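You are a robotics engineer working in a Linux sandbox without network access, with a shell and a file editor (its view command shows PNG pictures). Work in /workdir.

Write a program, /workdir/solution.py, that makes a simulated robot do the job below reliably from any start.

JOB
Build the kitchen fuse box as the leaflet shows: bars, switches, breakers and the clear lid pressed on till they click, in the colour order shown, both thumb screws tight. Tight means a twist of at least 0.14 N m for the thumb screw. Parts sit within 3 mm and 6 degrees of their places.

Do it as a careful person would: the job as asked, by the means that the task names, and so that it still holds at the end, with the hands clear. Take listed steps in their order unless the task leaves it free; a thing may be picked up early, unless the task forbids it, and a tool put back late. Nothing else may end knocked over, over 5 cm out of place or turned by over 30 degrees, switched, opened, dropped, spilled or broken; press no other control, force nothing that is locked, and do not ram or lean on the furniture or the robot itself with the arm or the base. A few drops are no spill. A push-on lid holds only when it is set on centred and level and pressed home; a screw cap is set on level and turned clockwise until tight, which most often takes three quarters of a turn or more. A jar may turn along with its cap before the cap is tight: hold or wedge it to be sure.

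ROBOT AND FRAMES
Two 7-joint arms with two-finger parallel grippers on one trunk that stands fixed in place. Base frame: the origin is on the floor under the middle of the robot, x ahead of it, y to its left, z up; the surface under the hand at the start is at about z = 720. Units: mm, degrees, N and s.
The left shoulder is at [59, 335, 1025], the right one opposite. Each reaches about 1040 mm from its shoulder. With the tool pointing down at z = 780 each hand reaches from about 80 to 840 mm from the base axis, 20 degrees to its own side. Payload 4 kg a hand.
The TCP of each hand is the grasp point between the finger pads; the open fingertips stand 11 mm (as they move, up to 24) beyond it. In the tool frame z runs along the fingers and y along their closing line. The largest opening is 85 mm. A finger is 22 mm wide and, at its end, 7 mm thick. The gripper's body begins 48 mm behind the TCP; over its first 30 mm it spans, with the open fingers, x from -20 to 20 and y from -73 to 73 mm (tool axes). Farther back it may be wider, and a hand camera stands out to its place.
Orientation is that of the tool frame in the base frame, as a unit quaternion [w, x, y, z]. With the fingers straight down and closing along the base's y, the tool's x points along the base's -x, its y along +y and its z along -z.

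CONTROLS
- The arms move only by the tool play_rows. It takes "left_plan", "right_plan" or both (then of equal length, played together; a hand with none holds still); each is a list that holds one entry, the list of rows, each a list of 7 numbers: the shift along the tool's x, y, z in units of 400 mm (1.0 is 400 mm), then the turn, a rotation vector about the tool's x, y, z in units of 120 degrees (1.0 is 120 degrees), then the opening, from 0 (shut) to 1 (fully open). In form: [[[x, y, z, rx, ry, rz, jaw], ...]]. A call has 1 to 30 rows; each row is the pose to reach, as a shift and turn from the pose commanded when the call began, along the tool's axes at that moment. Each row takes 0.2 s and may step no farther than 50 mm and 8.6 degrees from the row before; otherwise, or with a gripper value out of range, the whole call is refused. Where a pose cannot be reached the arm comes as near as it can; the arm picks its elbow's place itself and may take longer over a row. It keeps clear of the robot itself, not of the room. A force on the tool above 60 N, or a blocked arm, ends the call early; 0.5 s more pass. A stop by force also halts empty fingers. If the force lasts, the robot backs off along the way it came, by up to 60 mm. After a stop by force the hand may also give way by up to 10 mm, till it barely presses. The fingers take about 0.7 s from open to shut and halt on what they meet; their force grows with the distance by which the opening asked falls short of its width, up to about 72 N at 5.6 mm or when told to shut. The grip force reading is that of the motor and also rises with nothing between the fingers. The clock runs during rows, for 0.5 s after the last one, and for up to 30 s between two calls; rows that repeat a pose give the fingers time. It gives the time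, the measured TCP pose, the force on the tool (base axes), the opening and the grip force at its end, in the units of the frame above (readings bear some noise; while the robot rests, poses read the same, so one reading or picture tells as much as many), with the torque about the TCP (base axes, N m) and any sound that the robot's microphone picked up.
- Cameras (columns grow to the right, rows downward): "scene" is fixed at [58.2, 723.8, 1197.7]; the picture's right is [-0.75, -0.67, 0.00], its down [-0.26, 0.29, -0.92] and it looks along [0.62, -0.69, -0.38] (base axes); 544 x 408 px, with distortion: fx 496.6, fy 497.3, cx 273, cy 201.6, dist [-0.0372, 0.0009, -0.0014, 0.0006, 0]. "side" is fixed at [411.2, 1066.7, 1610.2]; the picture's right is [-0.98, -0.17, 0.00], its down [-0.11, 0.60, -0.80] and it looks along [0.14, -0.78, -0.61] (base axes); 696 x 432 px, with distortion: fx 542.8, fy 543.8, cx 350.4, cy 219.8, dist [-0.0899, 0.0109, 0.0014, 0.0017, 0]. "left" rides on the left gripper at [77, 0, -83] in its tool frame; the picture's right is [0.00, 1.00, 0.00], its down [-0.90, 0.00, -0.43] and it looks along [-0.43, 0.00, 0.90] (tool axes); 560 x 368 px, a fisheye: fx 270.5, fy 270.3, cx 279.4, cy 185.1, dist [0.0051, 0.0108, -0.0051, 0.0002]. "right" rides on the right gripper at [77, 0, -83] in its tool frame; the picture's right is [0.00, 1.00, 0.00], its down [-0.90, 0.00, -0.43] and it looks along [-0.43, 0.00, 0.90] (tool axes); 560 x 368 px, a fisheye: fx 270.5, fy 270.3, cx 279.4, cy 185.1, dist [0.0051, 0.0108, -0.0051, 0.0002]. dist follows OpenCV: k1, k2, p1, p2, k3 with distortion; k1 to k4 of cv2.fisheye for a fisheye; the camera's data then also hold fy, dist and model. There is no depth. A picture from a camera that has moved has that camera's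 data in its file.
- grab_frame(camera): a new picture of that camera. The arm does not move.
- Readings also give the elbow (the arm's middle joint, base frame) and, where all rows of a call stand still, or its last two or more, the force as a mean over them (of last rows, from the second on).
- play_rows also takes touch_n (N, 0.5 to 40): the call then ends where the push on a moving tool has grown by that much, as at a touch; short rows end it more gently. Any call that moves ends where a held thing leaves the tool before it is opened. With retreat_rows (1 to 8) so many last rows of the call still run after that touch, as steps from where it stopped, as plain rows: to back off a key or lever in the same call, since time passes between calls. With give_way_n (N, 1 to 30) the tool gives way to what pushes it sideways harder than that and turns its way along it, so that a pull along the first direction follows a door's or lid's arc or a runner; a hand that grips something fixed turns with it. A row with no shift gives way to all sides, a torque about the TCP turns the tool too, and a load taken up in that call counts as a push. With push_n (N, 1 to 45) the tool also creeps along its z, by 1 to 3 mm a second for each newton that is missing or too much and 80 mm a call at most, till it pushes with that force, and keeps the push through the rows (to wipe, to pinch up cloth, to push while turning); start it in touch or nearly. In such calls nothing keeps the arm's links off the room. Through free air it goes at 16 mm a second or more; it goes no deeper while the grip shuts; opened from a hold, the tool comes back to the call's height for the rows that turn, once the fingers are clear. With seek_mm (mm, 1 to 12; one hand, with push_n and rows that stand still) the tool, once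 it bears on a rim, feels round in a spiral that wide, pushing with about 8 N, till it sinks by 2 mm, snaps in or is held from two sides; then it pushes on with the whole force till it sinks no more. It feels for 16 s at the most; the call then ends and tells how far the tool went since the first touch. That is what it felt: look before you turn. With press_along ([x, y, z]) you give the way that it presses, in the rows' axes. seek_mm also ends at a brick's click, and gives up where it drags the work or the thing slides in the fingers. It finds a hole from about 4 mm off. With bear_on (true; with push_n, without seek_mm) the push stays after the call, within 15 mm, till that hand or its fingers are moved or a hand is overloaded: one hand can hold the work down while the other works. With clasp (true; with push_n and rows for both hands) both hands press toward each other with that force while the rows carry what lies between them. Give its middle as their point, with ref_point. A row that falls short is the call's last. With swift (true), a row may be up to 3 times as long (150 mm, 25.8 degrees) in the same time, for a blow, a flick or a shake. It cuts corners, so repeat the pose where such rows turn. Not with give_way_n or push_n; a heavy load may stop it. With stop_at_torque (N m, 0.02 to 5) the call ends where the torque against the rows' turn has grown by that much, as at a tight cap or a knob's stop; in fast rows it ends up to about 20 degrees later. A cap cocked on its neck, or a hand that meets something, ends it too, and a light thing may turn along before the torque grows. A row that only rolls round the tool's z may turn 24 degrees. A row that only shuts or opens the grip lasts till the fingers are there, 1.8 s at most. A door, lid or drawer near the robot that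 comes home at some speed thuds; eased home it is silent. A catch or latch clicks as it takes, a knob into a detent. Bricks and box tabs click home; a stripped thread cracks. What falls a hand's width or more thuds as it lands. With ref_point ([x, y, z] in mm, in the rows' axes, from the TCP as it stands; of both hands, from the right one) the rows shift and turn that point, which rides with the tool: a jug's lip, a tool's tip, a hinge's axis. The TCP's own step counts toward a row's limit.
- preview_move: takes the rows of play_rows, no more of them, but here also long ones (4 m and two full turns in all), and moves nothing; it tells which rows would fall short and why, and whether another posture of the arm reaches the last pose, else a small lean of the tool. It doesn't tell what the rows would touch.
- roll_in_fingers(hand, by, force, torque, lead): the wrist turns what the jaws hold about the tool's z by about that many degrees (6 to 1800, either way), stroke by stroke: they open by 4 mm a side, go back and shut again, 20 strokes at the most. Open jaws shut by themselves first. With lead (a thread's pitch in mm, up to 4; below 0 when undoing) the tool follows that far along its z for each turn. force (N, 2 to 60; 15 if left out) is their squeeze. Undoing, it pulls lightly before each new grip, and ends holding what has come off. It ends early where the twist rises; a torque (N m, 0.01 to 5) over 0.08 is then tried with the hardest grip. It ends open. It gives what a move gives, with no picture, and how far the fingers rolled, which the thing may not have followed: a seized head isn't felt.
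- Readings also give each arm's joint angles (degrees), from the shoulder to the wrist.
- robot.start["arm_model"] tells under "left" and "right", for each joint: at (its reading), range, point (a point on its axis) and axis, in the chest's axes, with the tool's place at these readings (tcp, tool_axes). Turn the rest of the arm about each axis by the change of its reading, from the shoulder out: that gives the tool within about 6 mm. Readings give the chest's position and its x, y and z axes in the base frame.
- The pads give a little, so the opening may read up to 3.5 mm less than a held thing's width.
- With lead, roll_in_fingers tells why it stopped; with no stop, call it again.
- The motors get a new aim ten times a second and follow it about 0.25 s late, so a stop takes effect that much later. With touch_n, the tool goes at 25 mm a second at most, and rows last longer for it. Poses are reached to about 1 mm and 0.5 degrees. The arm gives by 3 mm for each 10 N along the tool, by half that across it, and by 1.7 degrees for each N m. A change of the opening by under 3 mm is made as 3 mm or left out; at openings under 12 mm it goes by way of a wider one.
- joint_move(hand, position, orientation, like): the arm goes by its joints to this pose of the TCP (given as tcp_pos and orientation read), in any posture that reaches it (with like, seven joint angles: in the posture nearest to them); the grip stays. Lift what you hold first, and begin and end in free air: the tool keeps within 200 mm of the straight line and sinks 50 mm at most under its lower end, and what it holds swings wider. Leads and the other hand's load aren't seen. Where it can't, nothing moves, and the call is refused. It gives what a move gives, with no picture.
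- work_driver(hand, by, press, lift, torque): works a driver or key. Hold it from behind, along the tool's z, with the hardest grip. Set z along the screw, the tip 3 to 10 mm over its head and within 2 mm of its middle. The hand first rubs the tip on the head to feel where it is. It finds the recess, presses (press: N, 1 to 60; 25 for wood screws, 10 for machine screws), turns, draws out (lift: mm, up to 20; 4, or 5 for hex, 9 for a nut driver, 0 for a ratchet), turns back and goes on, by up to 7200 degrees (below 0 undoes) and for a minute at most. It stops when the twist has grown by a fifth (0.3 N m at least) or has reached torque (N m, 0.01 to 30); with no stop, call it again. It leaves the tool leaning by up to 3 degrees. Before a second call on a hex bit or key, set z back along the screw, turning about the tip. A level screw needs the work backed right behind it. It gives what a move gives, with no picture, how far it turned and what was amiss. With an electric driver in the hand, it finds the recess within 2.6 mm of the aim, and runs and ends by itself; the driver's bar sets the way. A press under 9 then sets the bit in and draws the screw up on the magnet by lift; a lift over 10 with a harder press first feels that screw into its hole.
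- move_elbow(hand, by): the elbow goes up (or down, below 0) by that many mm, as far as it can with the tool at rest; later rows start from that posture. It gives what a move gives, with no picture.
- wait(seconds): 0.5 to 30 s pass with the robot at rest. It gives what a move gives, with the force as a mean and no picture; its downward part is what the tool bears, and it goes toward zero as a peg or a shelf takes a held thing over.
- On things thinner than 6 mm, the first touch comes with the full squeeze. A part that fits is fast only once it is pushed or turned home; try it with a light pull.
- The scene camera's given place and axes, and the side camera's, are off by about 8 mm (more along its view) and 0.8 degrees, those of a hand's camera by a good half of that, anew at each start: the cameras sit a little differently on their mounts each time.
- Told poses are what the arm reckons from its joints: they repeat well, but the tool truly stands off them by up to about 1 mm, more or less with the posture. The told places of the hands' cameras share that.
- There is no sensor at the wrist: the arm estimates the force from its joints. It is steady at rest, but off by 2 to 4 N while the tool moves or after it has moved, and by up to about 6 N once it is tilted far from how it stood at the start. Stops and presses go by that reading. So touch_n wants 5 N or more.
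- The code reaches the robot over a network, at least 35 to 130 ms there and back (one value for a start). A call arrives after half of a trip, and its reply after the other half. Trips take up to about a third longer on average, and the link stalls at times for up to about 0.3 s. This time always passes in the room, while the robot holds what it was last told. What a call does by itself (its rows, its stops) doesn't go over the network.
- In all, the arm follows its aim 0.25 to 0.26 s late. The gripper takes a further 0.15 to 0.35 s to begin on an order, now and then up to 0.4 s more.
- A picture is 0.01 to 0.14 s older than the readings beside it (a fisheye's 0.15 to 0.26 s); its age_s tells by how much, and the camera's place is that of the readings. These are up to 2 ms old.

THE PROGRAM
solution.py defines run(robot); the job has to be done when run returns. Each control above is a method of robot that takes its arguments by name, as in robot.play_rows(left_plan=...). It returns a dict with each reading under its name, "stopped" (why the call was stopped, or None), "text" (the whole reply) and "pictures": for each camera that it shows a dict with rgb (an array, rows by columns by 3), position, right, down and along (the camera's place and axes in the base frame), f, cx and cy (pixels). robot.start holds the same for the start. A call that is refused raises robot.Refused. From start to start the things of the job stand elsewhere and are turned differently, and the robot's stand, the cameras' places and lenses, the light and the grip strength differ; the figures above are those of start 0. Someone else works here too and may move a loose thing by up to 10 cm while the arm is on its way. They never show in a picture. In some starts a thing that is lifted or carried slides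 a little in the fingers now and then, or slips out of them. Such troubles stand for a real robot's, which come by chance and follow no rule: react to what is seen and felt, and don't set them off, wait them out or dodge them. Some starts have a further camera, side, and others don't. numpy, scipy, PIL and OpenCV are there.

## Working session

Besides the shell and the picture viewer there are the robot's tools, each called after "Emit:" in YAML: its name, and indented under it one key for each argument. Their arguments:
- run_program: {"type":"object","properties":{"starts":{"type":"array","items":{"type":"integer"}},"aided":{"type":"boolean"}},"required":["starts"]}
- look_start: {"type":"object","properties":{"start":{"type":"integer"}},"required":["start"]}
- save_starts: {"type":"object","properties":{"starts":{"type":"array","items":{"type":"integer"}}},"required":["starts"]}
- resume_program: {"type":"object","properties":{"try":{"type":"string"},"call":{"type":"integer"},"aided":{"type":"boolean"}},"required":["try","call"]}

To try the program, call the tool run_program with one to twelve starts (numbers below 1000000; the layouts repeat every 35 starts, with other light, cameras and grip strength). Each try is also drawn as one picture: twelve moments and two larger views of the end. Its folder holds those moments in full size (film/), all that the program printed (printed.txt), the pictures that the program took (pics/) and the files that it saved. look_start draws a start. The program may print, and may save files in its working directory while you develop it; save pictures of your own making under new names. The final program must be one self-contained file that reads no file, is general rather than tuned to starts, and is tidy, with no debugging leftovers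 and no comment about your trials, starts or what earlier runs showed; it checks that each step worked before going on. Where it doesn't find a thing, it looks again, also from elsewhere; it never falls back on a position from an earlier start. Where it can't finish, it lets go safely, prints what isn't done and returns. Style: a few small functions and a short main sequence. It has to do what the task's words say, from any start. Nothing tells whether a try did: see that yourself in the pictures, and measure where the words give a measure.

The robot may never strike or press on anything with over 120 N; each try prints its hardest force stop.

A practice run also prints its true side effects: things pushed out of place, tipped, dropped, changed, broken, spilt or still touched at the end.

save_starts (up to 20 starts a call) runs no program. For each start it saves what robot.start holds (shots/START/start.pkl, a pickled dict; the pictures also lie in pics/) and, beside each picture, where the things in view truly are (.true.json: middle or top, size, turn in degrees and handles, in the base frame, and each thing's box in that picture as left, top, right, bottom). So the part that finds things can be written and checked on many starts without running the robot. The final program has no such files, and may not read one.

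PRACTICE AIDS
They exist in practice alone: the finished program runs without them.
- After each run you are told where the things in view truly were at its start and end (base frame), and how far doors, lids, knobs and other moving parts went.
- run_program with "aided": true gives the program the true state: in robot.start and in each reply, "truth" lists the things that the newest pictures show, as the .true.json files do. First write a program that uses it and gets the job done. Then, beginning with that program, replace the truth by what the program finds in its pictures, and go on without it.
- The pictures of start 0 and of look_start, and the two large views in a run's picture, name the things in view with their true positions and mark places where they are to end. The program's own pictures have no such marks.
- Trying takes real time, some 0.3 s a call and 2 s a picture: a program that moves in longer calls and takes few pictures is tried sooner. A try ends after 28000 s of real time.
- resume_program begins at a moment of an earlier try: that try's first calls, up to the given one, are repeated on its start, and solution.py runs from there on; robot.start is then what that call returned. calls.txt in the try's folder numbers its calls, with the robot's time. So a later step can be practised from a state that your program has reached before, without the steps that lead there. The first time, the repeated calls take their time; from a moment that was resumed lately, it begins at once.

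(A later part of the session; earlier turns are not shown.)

```bash
cd /workdir; cat src/a_geom.py src/b_parts.py src/i_kit.py
```

```text
"""Builds the kitchen fuse box from its kit, finding every part with the two hand cameras."""
import collections
import functools
import itertools

import cv2
import numpy as np
from scipy.linalg import block_diag
from scipy.spatial.transform import Rotation

# ---------------------------------------------------------------- poses (4 x 4, mm and degrees)

X, Y, Z = np.eye(3)
SAME, BOTH = np.eye(4), (1, -1)
CORNERS = np.array(list(itertools.product(BOTH, repeat=3)))


def turn(axis, degrees):
    """Pose that turns about an axis through the origin."""
    return twist(np.r_[0, 0, 0, np.asarray(axis, float) * degrees])


def shift(*xyz):
    pose = np.eye(4)
    pose[:3, 3] = np.ravel(xyz)
    return pose


def twist(steps):
    """Poses from shifts and rotation vectors, six numbers each."""
    steps = np.asarray(steps, float)
    poses = np.broadcast_to(np.eye(4), steps.shape[:-1] + (4, 4)).copy()
    poses[..., :3, :3] = Rotation.from_rotvec(steps[..., 3:], degrees=True).as_matrix()
    poses[..., :3, 3] = steps[..., :3]
    return poses


def untwist(pose):
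    return np.concatenate([pose[..., :3, 3], Rotation.from_matrix(pose[..., :3, :3]).as_rotvec(degrees=True)], -1)


def nudge(pose, steps):
    """The pose shifted along, and turned on the spot about, the base axes."""
    moves = twist(steps)
    out = moves @ pose
    out[..., :3, 3] = pose[..., :3, 3] + moves[..., :3, 3]
    return out


def apart(pose, other):
    """The step that nudges the other pose on to this one."""
    step = untwist(pose @ inv(other))
    step[..., :3] = pose[..., :3, 3] - other[..., :3, 3]
    return step


def carry(pose, points):
    return points @ np.swapaxes(pose[..., :3, :3], -1, -2) + pose[..., None, :3, 3]


def unit(vectors):
    return vectors / (norm(vectors)[..., None] + 1e-9)


def norm(vectors):
    return np.sqrt((vectors * vectors).sum(-1))


inv = np.linalg.inv


# ---------------------------------------------------------------- shapes

class Block:
    """A coloured cuboid, or the upright cylinder within it."""

    def __init__(self, colour, x, y, z, round_=False):
        spans = np.array([(-s / 2, s / 2) if np.isscalar(s) else sorted(s) for s in (x, y, z)], float)
        self.colour, self.round = colour, round_
        self.mid, self.half = spans.mean(1), (spans[:, 1] - spans[:, 0]) / 2

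    def shifted(self, offset):
        return Block(self.colour, *np.c_[self.mid + offset - self.half, self.mid + offset + self.half], self.round)

    def holds(self, points):
        reach = np.abs(points - self.mid) / self.half
        return (reach.max(-1) < 1) & ((norm(reach[..., :2]) < 1) | (not self.round))

    def ring(self, count):
        angles = np.arange(count) * 2 * np.pi / count
        return np.c_[np.cos(angles), np.sin(angles), 0 * angles]

    def edges(self, step):
        """Points on the edges, each with the normals of the two faces that meet there."""
        if self.round:
            radius, ring = self.half[0], self.ring(24)
            for out, up in itertools.product(self.ring(max(8, int(6.3 * radius / step))), (Z, -Z)):
                yield self.mid + out * radius + up * self.half, up, out
            for a, b in zip(ring, np.roll(ring, 1, 0)):
                for along in spread(self.half[2], step):
                    yield self.mid + unit(a + b) * radius + along * Z, a, b
            return
        for axis, a, b in ((X, Y, Z), (Y, Z, X), (Z, X, Y)):
            for s, t, along in itertools.product((1, -1), (1, -1), spread(self.half @ axis, step)):
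                yield self.mid + (s * a + t * b) * self.half + along * axis, s * a, t * b

    def faces(self, step):
        """Points on the faces, with their normals."""
        for axis, a, b in ((X, Y, Z), (Y, Z, X), (Z, X, Y))[2 * self.round:]:
            for s, u, v in itertools.product((1, -1), spread(self.half @ a, step), spread(self.half @ b, step)):
                if not self.round or np.hypot(u, v) < self.half[0]:
                    yield self.mid + s * axis * self.half + u * a + v * b, s * axis
        if self.round:
            for out, up in itertools.product(self.ring(max(6, int(6.3 * self.half[0] / step))), spread(self.half[2], step)):
                yield self.mid + out * self.half[0] + up * Z, out


def spread(half, step):
    """Evenly spread places along a stretch; none on one that is very short."""
    count = max(1, round(2 * half / step)) if half > 0.6 else 0
    return ((np.arange(count) + 0.5) / max(count, 1) * 2 - 1) * half


def disc(colour, x, y, radius, z):
    return Block(colour, (x - radius, x + radius), (y - radius, y + radius), z, True)


class Shape:
    """A union of blocks, with points along the edges and over the faces that show."""

    def __init__(self, blocks, step=4.0):
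        self.blocks, self.step = blocks, step
        self.mids, self.halves = np.array([b.mid for b in blocks]), np.array([b.half for b in blocks])
        self.cores = self.halves * [(0.8, 0.8, 1) if b.round else (1, 1, 1) for b in blocks]
        self.low, self.high = (self.mids - self.halves).min(0), (self.mids + self.halves).max(0)
        self.centre = (self.low + self.high) / 2
        self.corners = (self.mids[:, None] + self.halves[:, None] * CORNERS).reshape(-1, 3)
        if not step:
            return
        edges, faces = [], []
        for index, block in enumerate(blocks):
            at, a, b = np.array(list(block.edges(step))).transpose(1, 0, 2)
            over_a, over_b, beyond = (self.colour_at(at + 0.05 * d, block) for d in (a - b, b - a, a + b))
            thin = (block.half[2] < 0.6) & (a[:, 2] + b[:, 2] < 0)
            shows = (over_a != block.colour) & (over_b != block.colour) & ((over_a == '') | (over_b == '')) & ~thin
            edges.append(np.c_[at, a, b, np.full(len(at), index)][shows])
            at, out = np.array(list(block.faces(step * 1.3))).transpose(1, 0, 2)
            faces.append(np.c_[at, out, np.full(len(at), index)][self.colour_at(at + 0.05 * out, block) == ''])
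        edges, faces = np.vstack(edges), np.vstack(faces)
        self.edge, self.edge_a, self.edge_b, self.edge_block = edges[:, :3], edges[:, 3:6], edges[:, 6:9], edges[:, 9].astype(int)
        self.edge_along = unit(np.cross(self.edge_a, self.edge_b))
        self.edge_group = 3 * self.edge_block + np.abs(self.edge_along).argmax(1)
        self.face, self.face_out, self.face_block = faces[:, :3], faces[:, 3:6], faces[:, 6].astype(int)
        colours = np.array([b.colour for b in blocks])
        self.edge_colour, self.face_colour = colours[self.edge_block], colours[self.face_block]
        self.pieces = {c: Shape([b for b in blocks if b.colour == c], 0) for c in dict.fromkeys(colours)}

    def colour_at(self, points, skip):
        colours = np.full(len(points), '', object)
        for block in self.blocks:
            if block is not skip:
                colours[block.holds(points)] = block.colour
        return colours

    def hides(self, pose, eye, points):
        """Which of the points the shape hides from the eye."""
        origin = (eye - pose[:3, 3]) @ pose[:3, :3]
        slopes = 1 / ((points - eye) @ pose[:3, :3] + 1e-9)
        hidden = crosses(slopes, self.centre[None] - origin, (self.high - self.low)[None] / 2)
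        if hidden.any():
            thick = self.cores.min(1) > 0.3
            hidden[hidden] = crosses(slopes[hidden], self.mids[thick] - origin, self.cores[thick] - 0.15)
        return hidden


def crosses(slopes, mids, halves):
    """Which sight lines from the origin pass through any of the cuboids."""
    enter, leave = 0.0, 0.998
    for slope, mid, half in zip(slopes.T[..., None], mids.T, halves.T):
        enter, leave = np.maximum(enter, mid * slope - half * np.abs(slope)), np.minimum(leave, mid * slope + half * np.abs(slope))
    return (enter < leave).any(-1)


# ---------------------------------------------------------------- the kit
# Every shape has its origin under its middle and lies as it does in the finished box:
# x towards the back wall, y along the rail, z up.

PITCH, SLOT_PITCH, POST = 18.6, 55, np.array([64, 105])
MAT_THICKNESS = 12


def frame(colour, x, y, inner, wall, z):
    """Four walls round an opening."""
    long, wide = inner[0] / 2, inner[1] / 2
    return ([Block(colour, (x + s * long, x + s * (long + wall)), (y - wide - wall, y + wide + wall), z) for s in BOTH]
            + [Block(colour, (x - long, x + long), (y + s * wide, y + s * (wide + wall)), z) for s in BOTH])


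def base_shape():
    cuts = np.sort(np.r_[-125, 125, [k * SLOT_PITCH + s * 13.3 for k in (-1, 0, 1) for s in BOTH]])
    blocks = [Block('white', 170, 250, (0, 3)), Block('white', (-85, -82), 250, (3, 40)), Block('white', (82, 85), 250, (3, 14)),
              *(Block('white', (82, 85), span, (14, 40)) for span in cuts.reshape(4, 2)), Block('steel', 35, 11 * PITCH, (3, 10.5)),
              *frame('blue', 56, 42, (15, 57), 2.8, (3, 9.8)), *frame('green', 56, -42, (15, 57), 2.8, (3, 9.8))]
    for s in BOTH:
        end = 1.5 * PITCH + s * 80.6
        blocks += [Block('white', 164, (s * 122, s * 125), (3, 40)), Block('grey', 39.6, (s * 102.3, s * 108.2), (3, 29.8)),
                   disc('white', *s * POST, 6.6, (3, 41)), disc('brass', *s * POST, 6.6, (41, 55.8)),
                   Block('orange', (-62.3, -43.7), (end, end + s * 2.7), (3, 12))]
        for t in BOTH:
            blocks += [Block('white', (t * 75, t * 81), (s * 115, s * 121), (3, 52)),
                       Block('orange', (t * 6.6 - 53, t * 9.3 - 53), (end - s * 5.6, end), (3, 12))]
    return Shape(blocks, 5)


@functools.cache
def module_shape(colour, ways):
    """A switch or breaker; the grey one is the blank."""
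    body, width = 'grey' if colour == 'grey' else 'white', 18 * ways - 0.2
    blocks = [Block(body, 82, width, (4.6, 49)), Block(body, 45, width, (49, 67)),
              *(Block(body, (s * 18, s * 41), width, (0, 4.6)) for s in BOTH)]
    if colour != 'grey':
        blocks += [Block(colour, (-15.8, -8.4), width - 5.4, (67, 76.5)), Block(colour, (2, 21.2), width - 2.6, (67, 67.1)),
                   *(disc('mark', s * 32, 18 * k - 9 * (ways - 1), 3.4, (49, 49.1)) for s in BOTH for k in range(ways))]
    return Shape(blocks)


def bar_shape(colour):
    return Shape([Block(colour, 14, 56, (0, 20)), Block('metal', 10, 51.6, (20, 27))], 3)


def cover_shape():
    return Shape([*(Block('white', (s * 23.5, s * 85), 250, (16, 18.8)) for s in BOTH),
                  *(Block('white', 47, (s * 102.8, s * 125), (16, 18.8)) for s in BOTH), *frame('white', 0, 0, (164, 244), 3, (0, 16)),
                  Block('grey', (40.5, 52.5), 109, (18.8, 33)), Block('yellow', (-70, -56), (-20, 80), (18.8, 18.9)),
                  *(disc('mark', *s * POST, 2.5, (18.8, 18.9)) for s in BOTH)], 7)


def mat_shape():
    """The mat with its jig and holders, in the frame of the box."""
    blocks = [Block('mat', (-185, 100), 828, (-MAT_THICKNESS, 0))]
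    for s in BOTH:
        blocks += [Block('wood', (s * 86, s * 95), 176, (0, 8)), Block('wood', 118, (s * 126, s * 135), (0, 8)),
                   *frame('wood', -154, s * 30 - 115, (6, 6), 8, (0, 12))]
    return Shape(blocks + [wall for y in (-28, 36, 100) for wall in frame('wood', -167, y, (11, 34), 4.2, (0, 6))], 0)


@functools.cache
def hand_shape(opening):
    """The gripper's pads, links and body in the tool frame."""
    gap, tip = opening / 2, fingertip(opening)
    swing = np.radians(46 * (1 - opening / 85))
    inner = (13.2, -77.5), (gap + 6.7, tip - 44.5)
    outer = (30.6 + 31.5 * np.cos(swing), -86 + 31.5 * np.sin(swing)), (gap + 24.7, tip - 51)
    blocks = [Block('dark', 22, (s * gap, s * (gap + 7)), (tip - 37.5, tip)) for s in BOTH]
    blocks += [Block('dark', 22, (s * (gap + 7), s * (gap + 12)), (tip - 38, tip - 16)) for s in BOTH]
    for s in BOTH:
        blocks.append(Block('dark', 28, (s * (gap + 2), s * (gap + 31)), (tip - 56, tip - 38)))
        for link, width in ((inner, 39), (outer, 28)):
            blocks += [Block('dark', width, (s * (y - 7), s * (y + 7)), (z - 7, z + 7)) for y, z in np.linspace(*link, 6)]
    return Shape(blocks + [Block('dark', 62, 86, (-95, -66))], 0)


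def fingertip(opening):
    """How far the fingertips stand beyond the TCP."""
    return np.sqrt(57.5 ** 2 - (opening / 2 - 5.7) ** 2) - 33


MAT = mat_shape()
LEAFLET = Shape([Block('white', (0, 2), 424, (0, 300))], 14)
SURROUNDINGS = Shape([Block('', 900, (s * 700, s * 999), 500) for s in BOTH], 0)
BASE = base_shape()
COVER = cover_shape()
LID = Shape([Block('clear', 53, 212, (0, 28))], 6)
SCREW = Shape([disc('dark', 0, 0, 9.9, (17, 30)), disc('steel', 0, 0, 5, (14.5, 17)), disc('steel', 0, 0, 2.5, (0, 14.5))], 2.5)
GROMMET = Shape([*(Block('dark', (s * 2, s * 5), 31.8, (0, 28.8)) for s in BOTH), Block('dark', 4, 25.6, (3, 28.8))], 3)
BUSBAR = Shape([Block('orange', 12, 160, (0, 21.6)),
                *(Block('orange', (6, 26), (y - 2.5, y + 2.5), (0, 1.4)) for y in (np.arange(8) - 3.5) * PITCH)], 5)


# ---------------------------------------------------------------- the leaflet's steps

RAIL = (('main switch', 'red', 2), ('earth leakage switch', 'yellow', 2), ('purple breaker', 'purple', 1), ('blue breaker', 'blue', 1),
        ('black breaker', 'dark', 1), ('black breaker', 'dark', 1), ('orange breaker', 'orange', 1), ('green breaker', 'green', 1),
        ('blank module', 'grey', 1))


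class Part(Thing):
    """A thing that goes into the box.

    seat is its place in the box, releases are the heights above that at which the fingers may let go,
    and entry is the height within which it is in its guides. It comes down a sidestep clear of its neighbour.
    """

    def __init__(self, name, shape, grips, seat, entry, snaps=False, releases=(0,), sidestep=0, steady_ups=None, **symmetry):
        super().__init__(name, shape, **symmetry)
        self.grips, self.seat, self.entry, self.snaps, self.releases, self.sidestep = grips, seat, entry, snaps, releases, sidestep
        self.steady_ups = steady_ups or self.ups
        self.sure = self.handled = self.tumbled = self.clicked = self.fitted = False

    def lose(self, why):
        """Marks it as to be looked for."""
        self.sure = False
        raise Trouble(f'the {self.name} {why}')

    def fit_in(self, box):
        self.fitted = True
        self.place(box @ self.seat)

    def offset(self, pose):
        """By how many mm and degrees it is off a pose."""
        ways = apart(middle_of(self.shape, self.pose @ self.twins), middle_of(self.shape, pose))
        return norm(ways[:, :3]).min(), norm(ways[:, 3:]).min()


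def grommets():
    rubber = Block('', 10, 31.8, (0, 28.8))
    grips = [grip_across(X, GROMMET, rubber, [1]), grip_across(Y, GROMMET, rubber, [1]), grip_across(Z, GROMMET, rubber)]
    return [Part('grommet', GROMMET, grips, shift(83.5, k * SLOT_PITCH, 10.6), 25.5, releases=(0, 4, 8, 12, 16), twins=2, ups=(Z, X), odd_ups=(Y,))
            for k in (1, 0, -1)]


def bars():
    shape, plastic = bar_shape('blue'), Block('', 14, 56, (0, 20))
    grips = [grip_across(X, shape, plastic, [1]), grip_across(Y, shape, plastic, [1]), grip_across(Z, shape, Block('', 10, 51.6, (0, 27)))]
    return [*(Part(f'{colour} bar', bar_shape(colour), grips, shift(56, y, 3), 4.5, True, twins=2, ups=(Z, X), odd_ups=(-Z,))
              for colour, y in (('blue', 42), ('green', -42))),
            Part('busbar', BUSBAR, [grip_across(X, BUSBAR, Block('', 12, 160, (2, 21.6)))], shift(-53, 1.5 * PITCH, 3), 6.5, odd_ups=(-X, -Z))]


@functools.cache
def module_grips(ways):
    shape, width = module_shape('red', ways), 18 * ways - 0.2
    return [grip_across(X, shape, Block('', 45, width, (49, 67))), grip_across(Y, shape, Block('', 45, width, (10, 67))),
            *(grip_across(axis, shape, Block('', (s * 23, s * 41), width, (0, 49))) for s in BOTH for axis in (Y, Z))]


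def modules():
    """The switches, the breakers and the blank, from right to left."""
    start = -5.5 * PITCH
    for name, colour, ways in RAIL:
        symmetry = dict(twins=2, ups=(Z, Y), odd_ups=(X,)) if colour == 'grey' else dict(ups=(Z, Y, -Y), odd_ups=(X, -X))
        yield Part(name, module_shape(colour, ways), module_grips(ways), shift(0, start + ways * PITCH / 2, 5.9), 3.2, True, sidestep=4, **symmetry)
        start += ways * PITCH


def closures():
    knob = [grip_across(X, SCREW, Block('', 19.8, 6, (17, 30)), [1])]
    return [Part('cover', COVER, [grip_across(X, COVER, Block('', (40.5, 52.5), 109, (18.8, 33)))], shift(0, 0, 40.5), 6),
            *(Part('thumb screw', SCREW, knob, shift(*s * POST, 44.1), 8.5, releases=(4.7,), steady_ups=(X,), twins=24, ups=(Z, X), odd_ups=(-Z,))
              for s in (-1, 1)),
            Part('clear lid', LID, [grip_across(X, LID, Block('', 53, (10, 55), (0, 28)), [1])], shift(0, 0, 60.5), 6, True, twins=2)]


@functools.cache
def assembly(parts):
    """The shape of the base with these parts in their seats."""
    return Shape(BASE.blocks + [block.shifted(part.seat[:3, 3]) for part in parts for block in part.shape.blocks], 5)


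def kit():
    """All parts in the order in which they go in."""
    return [*grommets(), *bars(), *modules(), *closures()]
```

```bash
cd /workdir; cat src/c_view.py src/d_kin.py src/e_arm.py
```

```text
# ---------------------------------------------------------------- pictures and model fits

FREE, LEVEL = (10, 10, 10, 10, 10, 10), (10, 10, 10, 0.05, 0.05, 10)
WOBBLE, STEADY = np.repeat([0.4, 0.1], 3), np.repeat([0.02, 0.005], 3)
TONES = np.array([[1, 0, 1 / 3], [-1, -1, 1 / 3], [0, 1, 1 / 3]])
CAMERA = shift(77, 0, -83) @ turn(Y, -25.5) @ turn(Z, 90)


class Mount:
    """The correction from a hand camera's told place to its true one, and the colour that it shows for white."""

    def __init__(self):
        self.error, self.white = SAME, np.array([142, 136, 127])


class View:
    """One picture of a hand camera."""

    def __init__(self, picture, mount, opening):
        self.rgb, self.mount, self.opening = picture['rgb'].astype(np.float32), mount, opening
        self.focal, self.centre = np.array([picture['f'], picture['fy']]), np.array([picture['cx'], picture['cy']])
        self.dist, self.told = np.array(picture['dist']), camera_pose(picture)
        self.tool = self.told @ inv(CAMERA)

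    @property
    def pose(self):
        return self.told @ self.mount.error

    @property
    def hand(self):
        return hand_shape(round(self.opening)), self.tool

    def project(self, points):
        pose = self.pose
        local = (points - pose[:3, 3]) @ pose[:3, :3]
        off_axis = np.hypot(local[..., 0], local[..., 1]) + 1e-6
        angle = np.arctan2(off_axis, local[..., 2])
        scale = angle * np.polyval([*self.dist[::-1], 1], angle * angle) / off_axis
        return local[..., :2] * scale[..., None] * self.focal + self.centre

    def tones(self, points):
        """Red against green, blue against green and lightness, as logarithms, where the points fall."""
        return np.log((sample(self.rgb, self.project(points)) + 4) / (self.mount.white + 4)) @ TONES

    def inside(self, pixels, margin=3):
        size = np.array(self.rgb.shape[1::-1])
        return (pixels > margin).all(-1) & (pixels < size - margin).all(-1) & (norm(pixels - self.centre) < 285 - margin)


def camera_pose(picture):
    pose = shift(picture['position'])
    pose[:3, :3] = Rotation.from_matrix(np.array([picture[k] for k in ('right', 'down', 'along')]).T).as_matrix()
    return pose


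def sample(image, pixels):
    """Values of an image between its pixels."""
    flat = np.zeros((pixels.size // 2000 + 1, 1000, 2), np.float32)
    flat.ravel()[:pixels.size] = pixels.ravel()
    values = cv2.remap(image, flat, None, cv2.INTER_LINEAR, borderMode=cv2.BORDER_REPLICATE)
    return values.reshape((-1,) + image.shape[2:])[:pixels.size // 2].reshape(pixels.shape[:-1] + image.shape[2:])


def unhidden(view, points, keep, things):
    """Those of the kept points that are in the picture and behind none of the things."""
    keep = np.flatnonzero(keep)
    keep = keep[view.inside(view.project(points[keep]))]
    for shape, pose in [*things, view.hand]:
        keep = keep[~shape.hides(pose, view.pose[:3, 3], points[keep])]
    return keep


def seen_edges(view, shape, pose, others):
    """Indices of the shape's edge points that the view shows."""
    points = carry(pose, shape.edge)
    sight = unit((view.pose[:3, 3] - points) @ pose[:3, :3])
    a, b = (sight * shape.edge_a).sum(1), (sight * shape.edge_b).sum(1)
    smooth = (shape.edge_a * shape.edge_b).sum(1) > 0.5
    return unhidden(view, points, np.where(smooth, a * b < 0, np.maximum(a, b) > 0), [(shape, pose), *others])


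def trace(view, points, along, reach):
    """For points on model edges: pixels across to the picture's edge, its strength, and pixels per mm of shift."""
    pixels = view.project(points)
    slopes = np.stack([view.project(points + 0.1 * axis) - pixels for axis in (X, Y, Z)], -1) * 10
    tangent = unit((slopes @ along[..., None])[..., 0])
    normal = tangent[:, ::-1] * (1, -1)
    offsets = np.arange(-np.ceil(1.6 * reach) - 1.5, np.ceil(1.6 * reach) + 1.6, 0.5)
    line = pixels[:, None] + offsets[:, None] * normal[:, None]
    profile = sum(sample(view.rgb, line + k * tangent[:, None]) for k in (-1.5, 0, 1.5)) / 3
    contrast = norm(profile[:, 2:] - profile[:, :-2]) / np.sqrt(profile[:, 1:-1].mean(-1) / 120 + 0.1)
    offsets, before, here, after = offsets[2:-2], contrast[:, :-2], contrast[:, 1:-1], contrast[:, 2:]
    merit = np.sqrt(here) * ((here >= before) & (here >= after)) * np.exp(-0.5 * (offsets / reach) ** 2)
    if reach < 1.5:
        across, lengthwise = (d @ pixels.T - (d * pixels).sum(1)[:, None] for d in (normal, tangent))
        rival = (np.abs(lengthwise) < 4) & (np.abs(tangent @ tangent.T) > 0.9) & (np.abs(across) > 0.7)
        for side in BOTH:
            merit *= side * offsets <= np.where(rival & (side * across > 0), side * across / 2, 99).min(1)[:, None]
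    best = np.arange(len(points)), merit.argmax(1)
    fine = (before - after)[best] / (2 * (before + after - 2 * here)[best] - 1e-6)
    strength = here[best] * (merit[best] > 0)
    return offsets[best[1]] + 0.5 * fine.clip(-1, 1), strength ** 2 / (strength ** 2 + 100), (normal[:, None] @ slopes)[:, 0]


def edge_marks(view, shape, poses, others=()):
    """For poses near the first: how sharply the picture shows the shape's edges, its outline above all, as a logarithm."""
    seen = seen_edges(view, shape, poses[0], others)
    points, sight = carry(poses, shape.edge[seen]), carry(inv(poses[0]), view.pose[None, :3, 3]) - shape.edge[seen]
    pixels = view.project(points)
    across = unit(view.project(points + shape.edge_along[seen] @ poses[0, :3, :3].T) - pixels)[..., ::-1] * (0.8, -0.8)
    one, other = sample(view.rgb, pixels + across), sample(view.rgb, pixels - across)
    contrast = norm(one - other) / np.sqrt((one + other).mean(-1) / 240 + 0.1)
    inner = (sight * shape.edge_a[seen]).sum(1) * (sight * shape.edge_b[seen]).sum(1) > 0
    groups = 2 * shape.edge_group[seen] + inner
    groups = np.unique(groups)[:, None] == groups
    sizes, floors = groups.sum(1), np.where(groups @ inner, 0.6, 0.1)
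    return np.log(contrast / (contrast + 15) @ groups.T / sizes + floors) @ np.sqrt(sizes) / np.sqrt(sizes).sum().clip(1)


def leverage(slopes, points, pivot):
    """Pixels that each point moves for a small twist in the pivot's frame."""
    return np.c_[slopes @ pivot[:3, :3], np.radians(np.cross(points - pivot[:3, 3], slopes)) @ pivot[:3, :3]]


def twisted(pose, pivot, step):
    return pivot @ twist(step) @ inv(pivot) @ pose


def strict_mean(shares, weights):
    """A mean that counts a share near zero heavily."""
    return float(np.exp(np.average(np.log(np.maximum(shares, 0) + 0.08), weights=weights + 1e-9)) - 0.08)


def fit(shape, guess, views, others=(), slack=FREE, pivot=None, reaches=(3, 2, 1.2, 0.8), wobble=WOBBLE, remount=0.0):
    """Lays the shape's edges on those in the pictures; returns its pose and the share of its edges that were met.

    slack is the guess's uncertainty in the pivot's frame and wobble that of each camera place.
    With remount, the error that all pictures of one camera share is put into its mount.
    """
    pivot, count = guess if pivot is None else pivot, len(views)
    same = np.array([[a.mount is b.mount for a in views] for b in views], float)
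    doubt = np.kron(same, np.diag(remount * np.repeat([25, 0.25], 3))) + np.kron(np.eye(count), np.diag(wobble ** 2))
    prior = block_diag(np.diag(1 / np.square(slack)), inv(doubt))
    steps, seen = np.zeros((count + 1, 6)), [None] * count
    for stage, reach in enumerate(reaches):
        pose, rows, gaps, strengths, groups = twisted(guess, pivot, steps[0]), [], [], [], []
        for k, view in enumerate(views):
            place = twisted(pose, view.pose, -steps[k + 1])
            if stage % 2 == 0:
                seen[k] = seen_edges(view, shape, place, others)
            if len(seen[k]) > 3:
                points = carry(place, shape.edge[seen[k]])
                gap, strength, slopes = trace(view, points, shape.edge_along[seen[k]] @ place[:3, :3].T, reach)
                row = np.zeros((len(points), count + 1, 6))
                row[:, 0], row[:, k + 1] = leverage(slopes, points, pivot), -leverage(slopes, points, view.pose)
                rows.append(row.reshape(len(points), -1)), gaps.append(gap), strengths.append(strength)
                groups.append(shape.edge_group[seen[k]])
        if not rows:
            return guess, 0.0
        rows, gaps, strengths = np.vstack(rows), np.concatenate(gaps), np.concatenate(strengths)
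        step = np.zeros(steps.size)
        for _ in range(4):
            weighted = rows.T * strengths / (1 + (2 * (gaps - rows @ step) / reach) ** 2) / reach
            step = np.linalg.solve(weighted @ rows + prior, weighted @ gaps - prior @ steps.ravel())
        steps += step.reshape(-1, 6)
    for mount in {view.mount for view in views} if remount else ():
        mount.error = mount.error @ twist(steps[1:][[view.mount is mount for view in views]].mean(0))
    groups, met = np.concatenate(groups), strengths * np.exp(-((gaps - rows @ step) / 0.8) ** 2)
    sizes = np.bincount(groups)
    return twisted(guess, pivot, steps[0]), strict_mean(np.bincount(groups, met) / sizes.clip(1), np.sqrt(sizes))


# ---------------------------------------------------------------- arm kinematics

UPPER_ARM, FOREARM, HAND = 420.8, 314.6, 309.5
LONGEST_SPAN = 731
SWIVELS = np.radians([0, 20, -20, 40, -40, 60, -60])[:, None]


def ball_angles(r):
    """The turns about z, y and z again that make up these rotations."""
    return np.stack([np.arctan2(r[..., 1, 2], r[..., 0, 2]), np.arccos(r[..., 2, 2].clip(-1, 1)), np.arctan2(r[..., 2, 1], -r[..., 2, 0])], -1)


class Kinematics:
    """Shoulder, elbow and wrist as ball, hinge and ball: close enough to choose a posture."""

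    def __init__(self, start, side):
        model = start['arm_model'][side]
        chest = shift(start['chest position'])
        chest[:3, :3] = np.array(start['chest axes']).T
        points = carry(chest, np.array(model['point']))
        self.shoulder = np.r_[points[0, :2], points[1, 2]]
        self.signs = np.array([-1, 1, 1, 1, 1, 1, 1] if side == 'left' else [1, 1, -1, 1, -1, 1, -1])
        self.limits = np.array(model['range']).T
        self.heading, self.flange = chest[:3, :3], np.eye(3)
        self.flange = self.orientation(np.array(model['at'])).T @ self.heading @ np.array(model['tool_axes']).T

    def orientation(self, joints):
        angles = joints * self.signs
        upper, bend, wrist = (Rotation.from_euler('ZYZ', part, degrees=True).as_matrix()
                              for part in (angles[..., :3], angles[..., 3:4] * Y, angles[..., 4:]))
        return self.heading @ upper @ bend @ wrist @ self.flange

    def line(self, tools):
        """From the shoulder to the wrist."""
        return tools[..., :3, 3] - HAND * tools[..., :3, 2] - self.shoulder

    def within_reach(self, tools):
        """The poses, drawn in towards the shoulder where they are too far out."""
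        line, tools = self.line(tools), tools.copy()
        tools[..., :3, 3] -= unit(line) * np.maximum(norm(line) - LONGEST_SPAN, 0)[..., None]
        return tools

    def postures(self, tools):
        """Joint angles for tool poses, with the elbow in several places, and how awkward each set is."""
        line = self.line(tools)[..., None, :]
        span, out = norm(line).clip(0, LONGEST_SPAN)[..., None], unit(line)
        level = unit(np.cross(Z, out))
        hinge = np.cos(SWIVELS) * level + np.sin(SWIVELS) * np.cross(out, level)
        along = (span ** 2 + UPPER_ARM ** 2 - FOREARM ** 2) / (2 * span)
        elbow = along * out + np.sqrt((UPPER_ARM ** 2 - along ** 2).clip(0)) * np.cross(out, hinge)
        upper, fore = (np.stack([np.cross(hinge, link), hinge, link], -1) for link in (unit(elbow), unit(span * out - elbow)))
        bend = np.arccos((upper[..., 2] * fore[..., 2]).sum(-1, keepdims=True))
        wrist = np.swapaxes(fore, -1, -2) @ tools[..., None, :3, :3] @ self.flange.T
        joints = np.degrees(np.concatenate([ball_angles(self.heading.T @ upper), bend, ball_angles(wrist)], -1)) * self.signs
        spare = np.delete(np.minimum(joints - self.limits[0], self.limits[1] - joints), 3, -1).min(-1)
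        cramped = (1 - spare / 35).clip(0) ** 2 + (1 - np.abs(joints[..., 5]) / 35).clip(0) ** 2
        return joints, 1.5 * SWIVELS.T[0] ** 2 + 6 * cramped + 100 * (spare < 5)


# ---------------------------------------------------------------- one arm

FULL_OPENING = 85
DOWN = turn(X, 180)


class Trouble(Exception):
    """A step did not go as planned."""


class Arm:
    """An arm with its gripper and its camera; load is the part in its fingers and held that part's pose in the tool frame."""

    def __init__(self, robot, side):
        self.robot, self.side, self.kinematics = robot, side, Kinematics(robot.start, side)
        self.parking = shift(self.kinematics.shoulder * (1, 1.35, 1) + 360 * X) @ turn(Y, -10) @ DOWN
        self.bias, self.mount, self.load, self.held, self.grip = np.zeros(3), Mount(), None, SAME, 0
        self.note(robot.start)
        self.jaw = min(self.width, FULL_OPENING)
        self.view(robot.start)

    def note(self, reply):
        """Takes in the readings of a reply."""
        position, quaternion, self.joints, self.width, self.force, self.torque = (
            np.array(reply[f'{self.side}_{name}']) for name in ('tcp_pos', 'orientation', 'joint angles', 'grip_width', 'force', 'ft_torque'))
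        self.pose = shift(position - self.bias)
        self.pose[:3, :3] = Rotation.from_quat(np.roll(quaternion, -1)).as_matrix()
        self.text, self.stopped = reply['text'], reply.get('stopped') or ''
        if self.load:
            self.load.clicked |= 'snap' in self.text or 'click' in self.text
            if self.width < self.grip / 2:
                self.unload().lose('has slipped out of the fingers')

    def unload(self):
        """Takes the load to be no longer held, and to be where the fingers left it."""
        part, self.load = self.load, None
        part.place(self.pose @ self.held)
        return part

    def move(self, *goals, jaw=None, step=40, still=0, **options):
        """Goes straight from goal to goal, then rests for so many rows; tells whether it got there unhindered."""
        self.jaw = self.jaw if jaw is None else min(jaw, FULL_OPENING)
        path = [self.pose]
        for goal in goals:
            way = apart(goal, path[-1])
            count = int(max(norm(way[:3]) / step, norm(way[3:]) / (24 if options.get('swift') else 8))) + 1
            path += list(nudge(path[-1], way * np.arange(1, count + 1)[:, None] / count))
        path = np.array(path[1:] + path[-1:] * still)
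        while len(path):
            rows = untwist(inv(self.pose) @ path[:30]) / np.repeat([400, 120], 3)
            rows = np.c_[rows, np.full(len(rows), self.jaw / FULL_OPENING)]
            self.note(self.robot.play_rows(**{f'{self.side}_plan': [rows.tolist()]}, **options))
            if 'left the tool' in self.stopped:
                path = path[norm(apart(path[:30], self.pose)).argmin():]
            elif self.stopped or 'out of reach' in self.text:
                return False
            else:
                path = path[30:]
        return True

    def posture(self, goal, *later):
        """Joint angles for a pose, with the elbow where it also suits the later poses."""
        joints, awkward = self.kinematics.postures(np.array([goal, *later]))
        wraps = np.abs(np.diff(joints, axis=0)).max((0, 2), initial=0) > 180
        return joints[0, (awkward.max(0) + 50 * wraps + np.abs(joints[0] - self.joints).max(1) / 100).argmin()]

    def swing(self, goal, posture):
        """Goes by the joints through free air."""
        quaternion = np.roll(Rotation.from_matrix(goal[:3, :3]).as_quat(), 1)
        self.note(self.robot.joint_move(hand=self.side, position=(goal[:3, 3] + self.bias).tolist(),
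                                        orientation=quaternion.tolist(), like=posture.tolist()))

    def column(self, tool, *heights, along_pads=False):
        """Poses from one height over a tool pose to another, drawn in where they would be out of reach."""
        way = unit(Z - along_pads * tool[2, 1] * tool[:3, 1])
        count = int(abs(heights[1] - heights[0]) / 39) + 2
        return self.kinematics.within_reach(np.array([shift(way * height) @ tool for height in np.linspace(*heights, count)]))

    def view(self, reply):
        """The reply's picture; its camera place shows by how much the position readings are off."""
        view = View(reply['pictures'][self.side], self.mount, float(self.width))
        self.bias = self.bias + self.pose[:3, 3] - view.tool[:3, 3]
        self.pose[:3, 3] = view.tool[:3, 3]
        return view

    def look(self):
        return self.view(self.robot.grab_frame(camera=self.side))
```

```bash
cd /workdir; cat src/f_bench.py
```

```text
# ---------------------------------------------------------------- the bench and what is on it

TABLE, TABLE_EDGE = 720, 460
MAT_TOP = TABLE + MAT_THICKNESS
AREA_LOW, AREA_SIZE = np.array([400, -800]), (700, 1600)
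BENCH_LOW, BENCH_HIGH = np.array([450, -750]), np.array([1050, 650])


class Thing:
    """Something on the bench.

    twins counts the turns about its z after which it is the same; ups are the sides that it may have on top, odd_ups unlikely ones.
    """

    def __init__(self, name, shape, pose=None, twins=1, ups=(Z,), odd_ups=()):
        self.name, self.shape, self.ups, self.odd_ups = name, shape, ups, odd_ups
        self.twins, self.pose, self.last = np.array([turn(Z, k * 360 / twins) for k in range(twins)]), None, None
        if pose is not None:
            self.place(pose)

    def place(self, pose):
        self.pose, self.last, self.relief = pose, pose, relief(self.shape, pose)

    @property
    def middle(self):
        return middle_of(self.shape, self.pose)[:3, 3]

    def resting(self, up):
        """Its pose with that side on top, lying on the origin."""
        axis = np.cross(up, Z)
        pose = turn(unit(axis) if axis.any() else X, np.degrees(np.arccos(up[2]))) @ shift(-self.shape.centre)
        return shift(0, 0, -carry(pose, self.shape.corners)[:, 2].min()) @ pose


def middle_of(shape, pose):
    return pose @ shift(shape.centre)


def relief(shape, pose):
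    """The cells of the height map that a shape covers, and its height over each."""
    corners = carry(pose, shape.corners)[:, :2] - AREA_LOW
    low, high = (np.clip(c, 0, AREA_SIZE).astype(int) for c in (corners.min(0), corners.max(0) + 2))
    tops, slopes = np.zeros(high - low, np.float32), 1 / (pose[2, :3] + 1e-9)
    for block, own in zip(shape.blocks, corners.reshape(-1, 8, 2)):
        first, last = (np.clip(c, low, high).astype(int) for c in (own.min(0), own.max(0) + 2))
        cells = np.stack(np.mgrid[first[0]:last[0], first[1]:last[1]], -1) + AREA_LOW
        local = (cells - pose[:2, 3]) @ pose[:2, :3] - pose[2, 3] * pose[2, :3] - block.mid
        reach = (block.half + 0.3) * np.abs(slopes)
        enter, leave = (-local * slopes - reach).max(-1), (-local * slopes + reach).min(-1)
        met = enter < leave
        if block.round and abs(pose[2, 2]) > 0.99:
            met &= norm(local[..., :2] + leave[..., None] * pose[2, :2]) < block.half[0]
        patch = tops[tuple(map(slice, first - low, last - low))]
        np.maximum(patch, leave * met, out=patch)
    return tuple(map(slice, low, high)), tops


def height_map(things, margin=0):
    """How high the things stand over each square millimetre, widened by a margin."""
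    heights = np.full(AREA_SIZE, TABLE, np.float32)
    for cells, tops in (thing.relief for thing in things):
        np.maximum(heights[cells], tops, out=heights[cells])
    return cv2.dilate(heights, cv2.getStructuringElement(cv2.MORPH_ELLIPSE, (2 * margin + 1,) * 2))


def height_at(heights, points):
    cells = np.clip(points[..., :2] - AREA_LOW + 0.5, 0, np.array(AREA_SIZE) - 1).astype(int)
    return heights[cells[..., 0], cells[..., 1]]


def solids(things):
    return [(thing.shape, thing.pose) for thing in things]


# ---------------------------------------------------------------- finding things by colour and outline

HUES = {'red': (-4, 0.3), 'cloth': (-46, 0.42), 'orange': (-50, 0.4), 'brass': (-72, 0.38), 'yellow': (-84, 0.38),
        'green': (-141, 0.3), 'blue': (122, 0.18), 'purple': (61, 0.2)}
SHADES = {'white': (-0.65, 9), 'grey': (-0.95, 0.7), 'steel': (-1.2, 9), 'dark': (-9, -0.25)}
CELL, LEVELS = 3, 12 * np.arange(8)
LATTICE = np.array(list(itertools.product((-1, 0, 1), repeat=3)))
SEARCH_STEPS = np.r_[np.zeros((1, 6)), np.eye(6), -np.eye(6)]


def likeness(colour, tones):
    """How like the colour the tones are, from -1 to 1."""
    red, blue, light = np.moveaxis(tones, -1, 0)
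    depth = np.hypot(red, blue)
    if colour == 'clear':
        return np.clip(blue * 12 + 1.6, -1, 1)
    if colour == 'metal':
        pale = (depth < 0.3) & (red > -0.05) & (light > -0.25)
        return np.maximum(likeness('brass', tones), pale * 1.7 - 1)
    if colour in HUES:
        hue, least = HUES[colour]
        off = (np.degrees(np.arctan2(blue, red)) - hue + 180) % 360 - 180
        return 2 / (1 + (off / 18) ** 4) / (1 + (least / (depth + 1e-3)) ** 6) - 1
    low, high = SHADES[colour]
    neutral = 1 / (1 + (depth / (0.105 + 0.08 * np.maximum(-0.7 - light, 0))) ** 6)
    return 2 * neutral * np.clip(np.minimum(light - low, high - light) * 4 + 0.5, 0, 1) - 1


def probes(shape, pose, eye):
    """For each colour: points that should show it, with weights above zero, and points beside them that should not."""
    eye, groups = carry(inv(pose), eye[None])[0], []
    facing = (unit(eye - shape.face) * shape.face_out).sum(1) * ~shape.hides(SAME, eye, shape.face)
    outward = unit(shape.edge_a + shape.edge_b) * shape.step
    edge_seen = ~shape.hides(SAME, eye, shape.edge)
    for colour, piece in shape.pieces.items():
        inside = np.flatnonzero((shape.face_colour == colour) & (facing > 0.25))
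        beside = np.flatnonzero((shape.edge_colour == colour) & edge_seen)
        beside = beside[~piece.hides(SAME, eye, 2 * shape.edge[beside] + 0.8 * outward[beside] - eye)]
        if colour != 'mark' and len(inside) and len(beside):
            share = facing[inside].sum() ** 0.3
            inside, beside = inside[::len(inside) // 50 + 1], beside[::len(beside) // 50 + 1]
            weights = np.r_[facing[inside] / facing[inside].sum(), np.full(len(beside), -1 / len(beside))]
            groups.append((colour, np.r_[shape.face[inside], (shape.edge + outward)[beside]], weights * share))
    total = sum(np.abs(weights).sum() for _, _, weights in groups)
    return [(colour, points, weights / total) for colour, points, weights in groups]


def silhouettes(view, others):
    """A mask of the pixels that show the other things or the hand."""
    mask = np.zeros(view.rgb.shape[:2], np.uint8)
    for shape, pose in [*others, view.hand]:
        for block in shape.blocks:
            outline = view.project(carry(pose, block.mid + block.half * LATTICE))
            cv2.fillConvexPoly(mask, cv2.convexHull(outline.round().astype(np.int32)), 1)
    return cv2.dilate(mask, np.ones((3, 3)))


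class Scan:
    """The ground from above: at several heights over it, what the pictures most nearly overhead show beside the others."""

    def __init__(self, views, ground, others, low, high):
        points = np.stack(np.meshgrid(LEVELS, *map(np.arange, low, high, (CELL, CELL)), indexing='ij'), -1)[..., [1, 2, 0]].astype(np.float32)
        self.heights = height_map(ground + others)
        points[..., 2] += height_at(cv2.morphologyEx(height_map(ground, 1), cv2.MORPH_OPEN, np.ones((40, 40))), points)
        self.floor, flat = points[0], points.reshape(-1, 3)
        steep = np.array([unit(view.pose[:3, 3].astype(np.float32) - flat)[:, 2] for view in views])
        for view, own in zip(views, steep):
            near = np.flatnonzero(own > 0.7)
            pixels = view.project(flat[near])
            own[near] += view.inside(pixels) & (sample(silhouettes(view, solids(others)), pixels) == 0)
        tones = np.full((3, *flat.shape), np.nan, np.float32)
        for rank, chosen in enumerate(np.argsort(-steep, 0)[:3]):
            for index, view in enumerate(views):
                seen = (chosen == index) & (steep[index] > 1)
                tones[rank, seen] = view.tones(flat[seen])
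        self.tones, self.layers = tones.reshape(3, *points.shape), {}

    def layer(self, colour, depth):
        """How well so many pictures agree on this colour at each spot and height."""
        if (colour, depth) not in self.layers:
            like = likeness(colour, self.tones[:depth])
            mean = np.nansum(like, 0) / np.isfinite(like).sum(0).clip(1)
            self.layers[colour, depth] = np.nan_to_num((mean + np.fmin.reduce(like)) / 2, nan=-1).astype(np.float32)
        return self.layers[colour, depth]

    def spots(self, shape, rest, depth, count):
        """The places and headings at which the top view of a resting shape fits best."""
        pad, size = int(norm(shape.high - shape.low) / CELL), self.floor.shape[:2]
        groups = [(np.pad(self.layer(colour, depth), ((0,), (pad,), (pad,)), 'edge'), points, weights)
                  for colour, points, weights in probes(shape, rest, 900 * Z)]
        best, best_yaw = np.full(size, -1.0), np.zeros(size)
        for yaw in range(0, 360, 12):
            score = np.zeros(size, np.float32)
            for layer, points, weights in groups:
                cells = np.round((carry(turn(Z, yaw) @ rest, points) - Z) / (CELL, CELL, 12)).astype(int) + (pad, pad, 0)
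                for (i, j, k), weight in zip(cells, weights):
                    cv2.scaleAdd(layer[min(max(k, 0), len(LEVELS) - 1), i:i + size[0], j:j + size[1]], weight, score, score)
            best_yaw[score > best], best = yaw, np.maximum(best, score)
        peaks = sorted(map(tuple, np.argwhere((best == cv2.dilate(best, np.ones((9, 9)))) & (best > 0.12))), key=lambda cell: -best[cell])
        spots = (shift(self.floor[cell]) @ turn(Z, best_yaw[cell]) for cell in peaks)
        return list(itertools.islice((spot for spot in spots if rests_on(self.heights, shape, spot @ rest, 0.45)), count))

    def guesses(self, thing, ups, count, mix):
        """Likely poses of a thing; with mix, each spot is tried with every side on top."""
        rests, found = [thing.resting(up) for up in ups], []
        for rest, depth in itertools.product(rests, (1, 3)):
            for spot, other in itertools.product(self.spots(thing.shape, rest, depth, count), rests if mix else [rest]):
                if all(np.abs(apart(spot @ other, pose) / (5, 5, 5, 15, 15, 15)).max() > 1 for pose in found):
                    found.append(spot @ other)
        return found


def colour_tests(shape, pose, views, others):
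    """The probes that each picture shows of a shape near this pose; those beside it must not fall on the others."""
    tests = []
    for view in views:
        eye = view.pose[:3, 3]
        for colour, points, weights in probes(shape, pose, eye):
            seen = unhidden(view, eye + (carry(pose, points) - eye) * np.where(weights < 0, 1.6, 1)[:, None], weights != 0, others)
            tests.append((view, colour, points[seen], weights[seen]))
    return tests


def colour_scores(tests, poses):
    """For each test, how well the colours in its picture fit the poses."""
    return np.array([likeness(colour, view.tones(carry(poses, points))) @ weights for view, colour, points, weights in tests])


def colour_mark(tests, pose):
    """From 0 to 1: how much more often each of the colours shows on the shape than beside it."""
    sums = collections.defaultdict(lambda: np.zeros((2, 2)))
    for view, colour, points, weights in tests:
        hits = likeness(colour, view.tones(carry(pose, points))) / 2 + 0.5
        sums[colour] += np.array([hits, 0 * hits + 1]) @ np.c_[weights, -weights].clip(0)
    hits, totals = np.reshape(list(sums.values()), (-1, 2, 2)).transpose(1, 0, 2)
    return strict_mean(hits / (totals + 0.025) @ BOTH, totals[:, 0]) if tests else 0.0


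def settle(shape, pose, views, others, sizes, freedom=np.ones(6)):
    """Shifts and turns a guess about its middle until the colours fit no better."""
    scale = freedom * np.repeat([1, 100 / norm(shape.high - shape.low)], 3)
    for size in sizes:
        tests = colour_tests(shape, pose, views, others)
        for _ in range(8 if tests else 0):
            middle = middle_of(shape, pose)
            gains = colour_scores(tests, nudge(middle, SEARCH_STEPS * scale * size) @ shift(-shape.centre)).sum(0)
            steps = np.r_[SEARCH_STEPS[[0, gains.argmax()]], [unit(np.maximum(gains - gains[0], 0) @ SEARCH_STEPS) * k for k in (0.7, 1.4)]]
            poses = nudge(middle, steps * scale * size) @ shift(-shape.centre)
            best = colour_scores(tests, poses).sum(0).argmax()
            pose = poses[best]
            if best == 0:
                break
    return pose


def nearest_views(views, point, count=5):
    """The pictures that show a spot from closest by."""
    clear = [view for view in views if len(unhidden(view, point[None], [True], []))]
    return sorted(clear, key=lambda view: norm(view.pose[:3, 3] - point) / unit(view.pose[:3, 3] - point)[2])[:count]


def neighbours(shape, pose, others):
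    """Those of the others that stand close enough to hide part of a shape."""
    middle, size = middle_of(shape, pose)[None, :3, 3], norm(shape.high - shape.low) / 2
    return [(other, place) for other, place in others
            if norm((np.abs(carry(inv(place), middle)[0] - other.centre) - (other.high - other.low) / 2).clip(0)) < size + 50]


def refine(shape, guess, views, others):
    """The pose near a guess that fits colours and edges best, and a mark from 0 to 1 for that fit."""
    views, others = nearest_views(views, middle_of(shape, guess)[:3, 3]), neighbours(shape, guess, others)
    pose = settle(shape, guess, views, others, (5, 2.5))
    if colour_mark(colour_tests(shape, pose, views, others), pose) < 0.12:
        return pose, 0.0
    pose, support = fit(shape, pose, views, others, pivot=middle_of(shape, pose), reaches=(3, 2, 1.5, 1.2, 0.8))
    return pose, abs(support * colour_mark(colour_tests(shape, pose, views, others), pose)) ** 0.5


def rests_on(heights, shape, pose, sunk=0.2):
    """Whether a shape at this pose lies on the bench, and neither floats nor sticks in something else."""
    points = carry(pose, shape.face)
    below = height_at(heights, points)
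    return (np.mean(points[:, 2] < below - 5) < sunk and np.mean(points[:, 2] < np.minimum(below, MAT_TOP) - 7) < sunk / 4
            and (points[:, 2] - below).min() < 8 and points[:, 0].mean() > TABLE_EDGE + 11)


def reversed_pose(shape, pose):
    """The pose turned half round about the vertical through its middle."""
    return nudge(middle_of(shape, pose), 180 * np.eye(6)[5]) @ shift(-shape.centre)


def standing(shape, pose, mark):
    """The rank of a fit: shapes of several colours prove more than plain ones, and things seldom lean or stand on their heads."""
    lean = np.degrees(np.arccos(np.abs(pose[2, :3]).max().clip(0, 1)))
    return mark + 0.06 * len(shape.pieces) - 0.004 * np.clip(lean - 8, 0, 30) - 0.08 * (pose[2, 2] < -0.7)


def laid_flat(shape, pose, play=2.5):
    """The pose, made to lie flat on the mat or the table if it all but does."""
    axis = np.abs(pose[2, :3]).argmax()
    tilt = np.degrees(np.cross(pose[:3, axis] * np.sign(pose[2, axis]), Z))
    flat = nudge(middle_of(shape, pose), np.r_[0, 0, 0, tilt]) @ shift(-shape.centre)
    flats = [shift(0, 0, floor - carry(flat, shape.corners)[:, 2].min()) @ flat for floor in (MAT_TOP, TABLE)]
    return next((flat for flat in flats if norm(carry(flat, shape.corners) - carry(pose, shape.corners)).max() < play), pose)


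def bedded(shape, pose, views, others):
    """The pose fitted anew as one that lies flat, if it is nearly that."""
    flat, middle = laid_flat(shape, pose, 7), middle_of(shape, pose)[:3, 3]
    if flat is pose:
        return pose
    return fit(shape, flat, nearest_views(views, middle), neighbours(shape, flat, others), (3, 3, 0.05, 0.05, 0.05, 3), shift(middle))[0]


def find(things, views, ground, others, low, high, least):
    """Places those of the things that the pictures show on the ground, the best fits first and the sure ones before the doubtful."""
    others = list(others)
    for stage, needed in enumerate(np.maximum((0.53, 0.42, 0.33), least)):
        missing, fits, hiding = [thing for thing in things if thing.pose is None], [], solids(ground[1:] + others)
        scan = missing and Scan(views, ground, others, low, high)
        for shape, thing in {thing.shape: thing for thing in missing}.items():
            alike = [other.last for other in missing if other.shape is shape]
            guesses = scan.guesses(thing, thing.ups + thing.odd_ups * (stage == 2), 1 + stage + len(alike), stage > 0)
            for guess in guesses + [last for last in alike if last is not None]:
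                pose, mark = refine(shape, guess, views, hiding)
                fits.append((shape, pose, mark))
                if mark > 0.3 and (len(thing.twins) == 1 or pose[2, 2] < 0.8):
                    fits.append((shape, *refine(shape, reversed_pose(shape, pose), views, hiding)))
        for shape, pose, mark in sorted(fits, key=lambda found: -standing(*found)):
            thing = next((thing for thing in missing if thing.shape is shape and thing.pose is None), None)
            if thing and mark > needed and rests_on(height_map(ground + others), shape, pose):
                thing.place(bedded(shape, pose, views, hiding))
                thing.mark = mark
                others.append(thing)


def find_leaflet(views, box, others):
    """The pose of the leaflet, which leans back on its stand behind the box."""
    grid = np.array([(x, y, -MAT_THICKNESS, 0, 0, yaw) for x in range(110, 260, 15) for y in range(-200, 201, 20) for yaw in range(-25, 26, 5)])
    poses = box @ twist(grid) @ turn(Y, 30)
    pose, views = poses[len(poses) // 2], nearest_views(views, carry(box, 200 * X[None])[0])
    for _ in range(2):
        pose = poses[colour_scores(colour_tests(LEAFLET, pose, views, others), poses).sum(0).argmax()]
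    return fit(LEAFLET, settle(LEAFLET, pose, views, others, (8, 4, 2), np.array([1, 1, 0, 0, 0, 1])), views, others, slack=(5, 5, 1, 0.3, 1, 3))


def find_heaps(scan):
    """Cuboids round the heaps of cloth."""
    mask = cv2.morphologyEx(np.uint8(scan.layer('cloth', 3)[0] > -0.05), cv2.MORPH_OPEN, np.ones((5, 5)))
    for j, i, wide, long, area in cv2.connectedComponentsWithStats(mask)[2][1:]:
        if area * CELL ** 2 > 8000:
            blocks = [Block('', long * CELL - 2 * inset, wide * CELL - 2 * inset, (0, top)) for inset, top in ((0, 70), (25, 125))]
            yield Thing('cloth', Shape(blocks, 0), shift(*scan.floor[i + long // 2, j + wide // 2, :2], TABLE))
```

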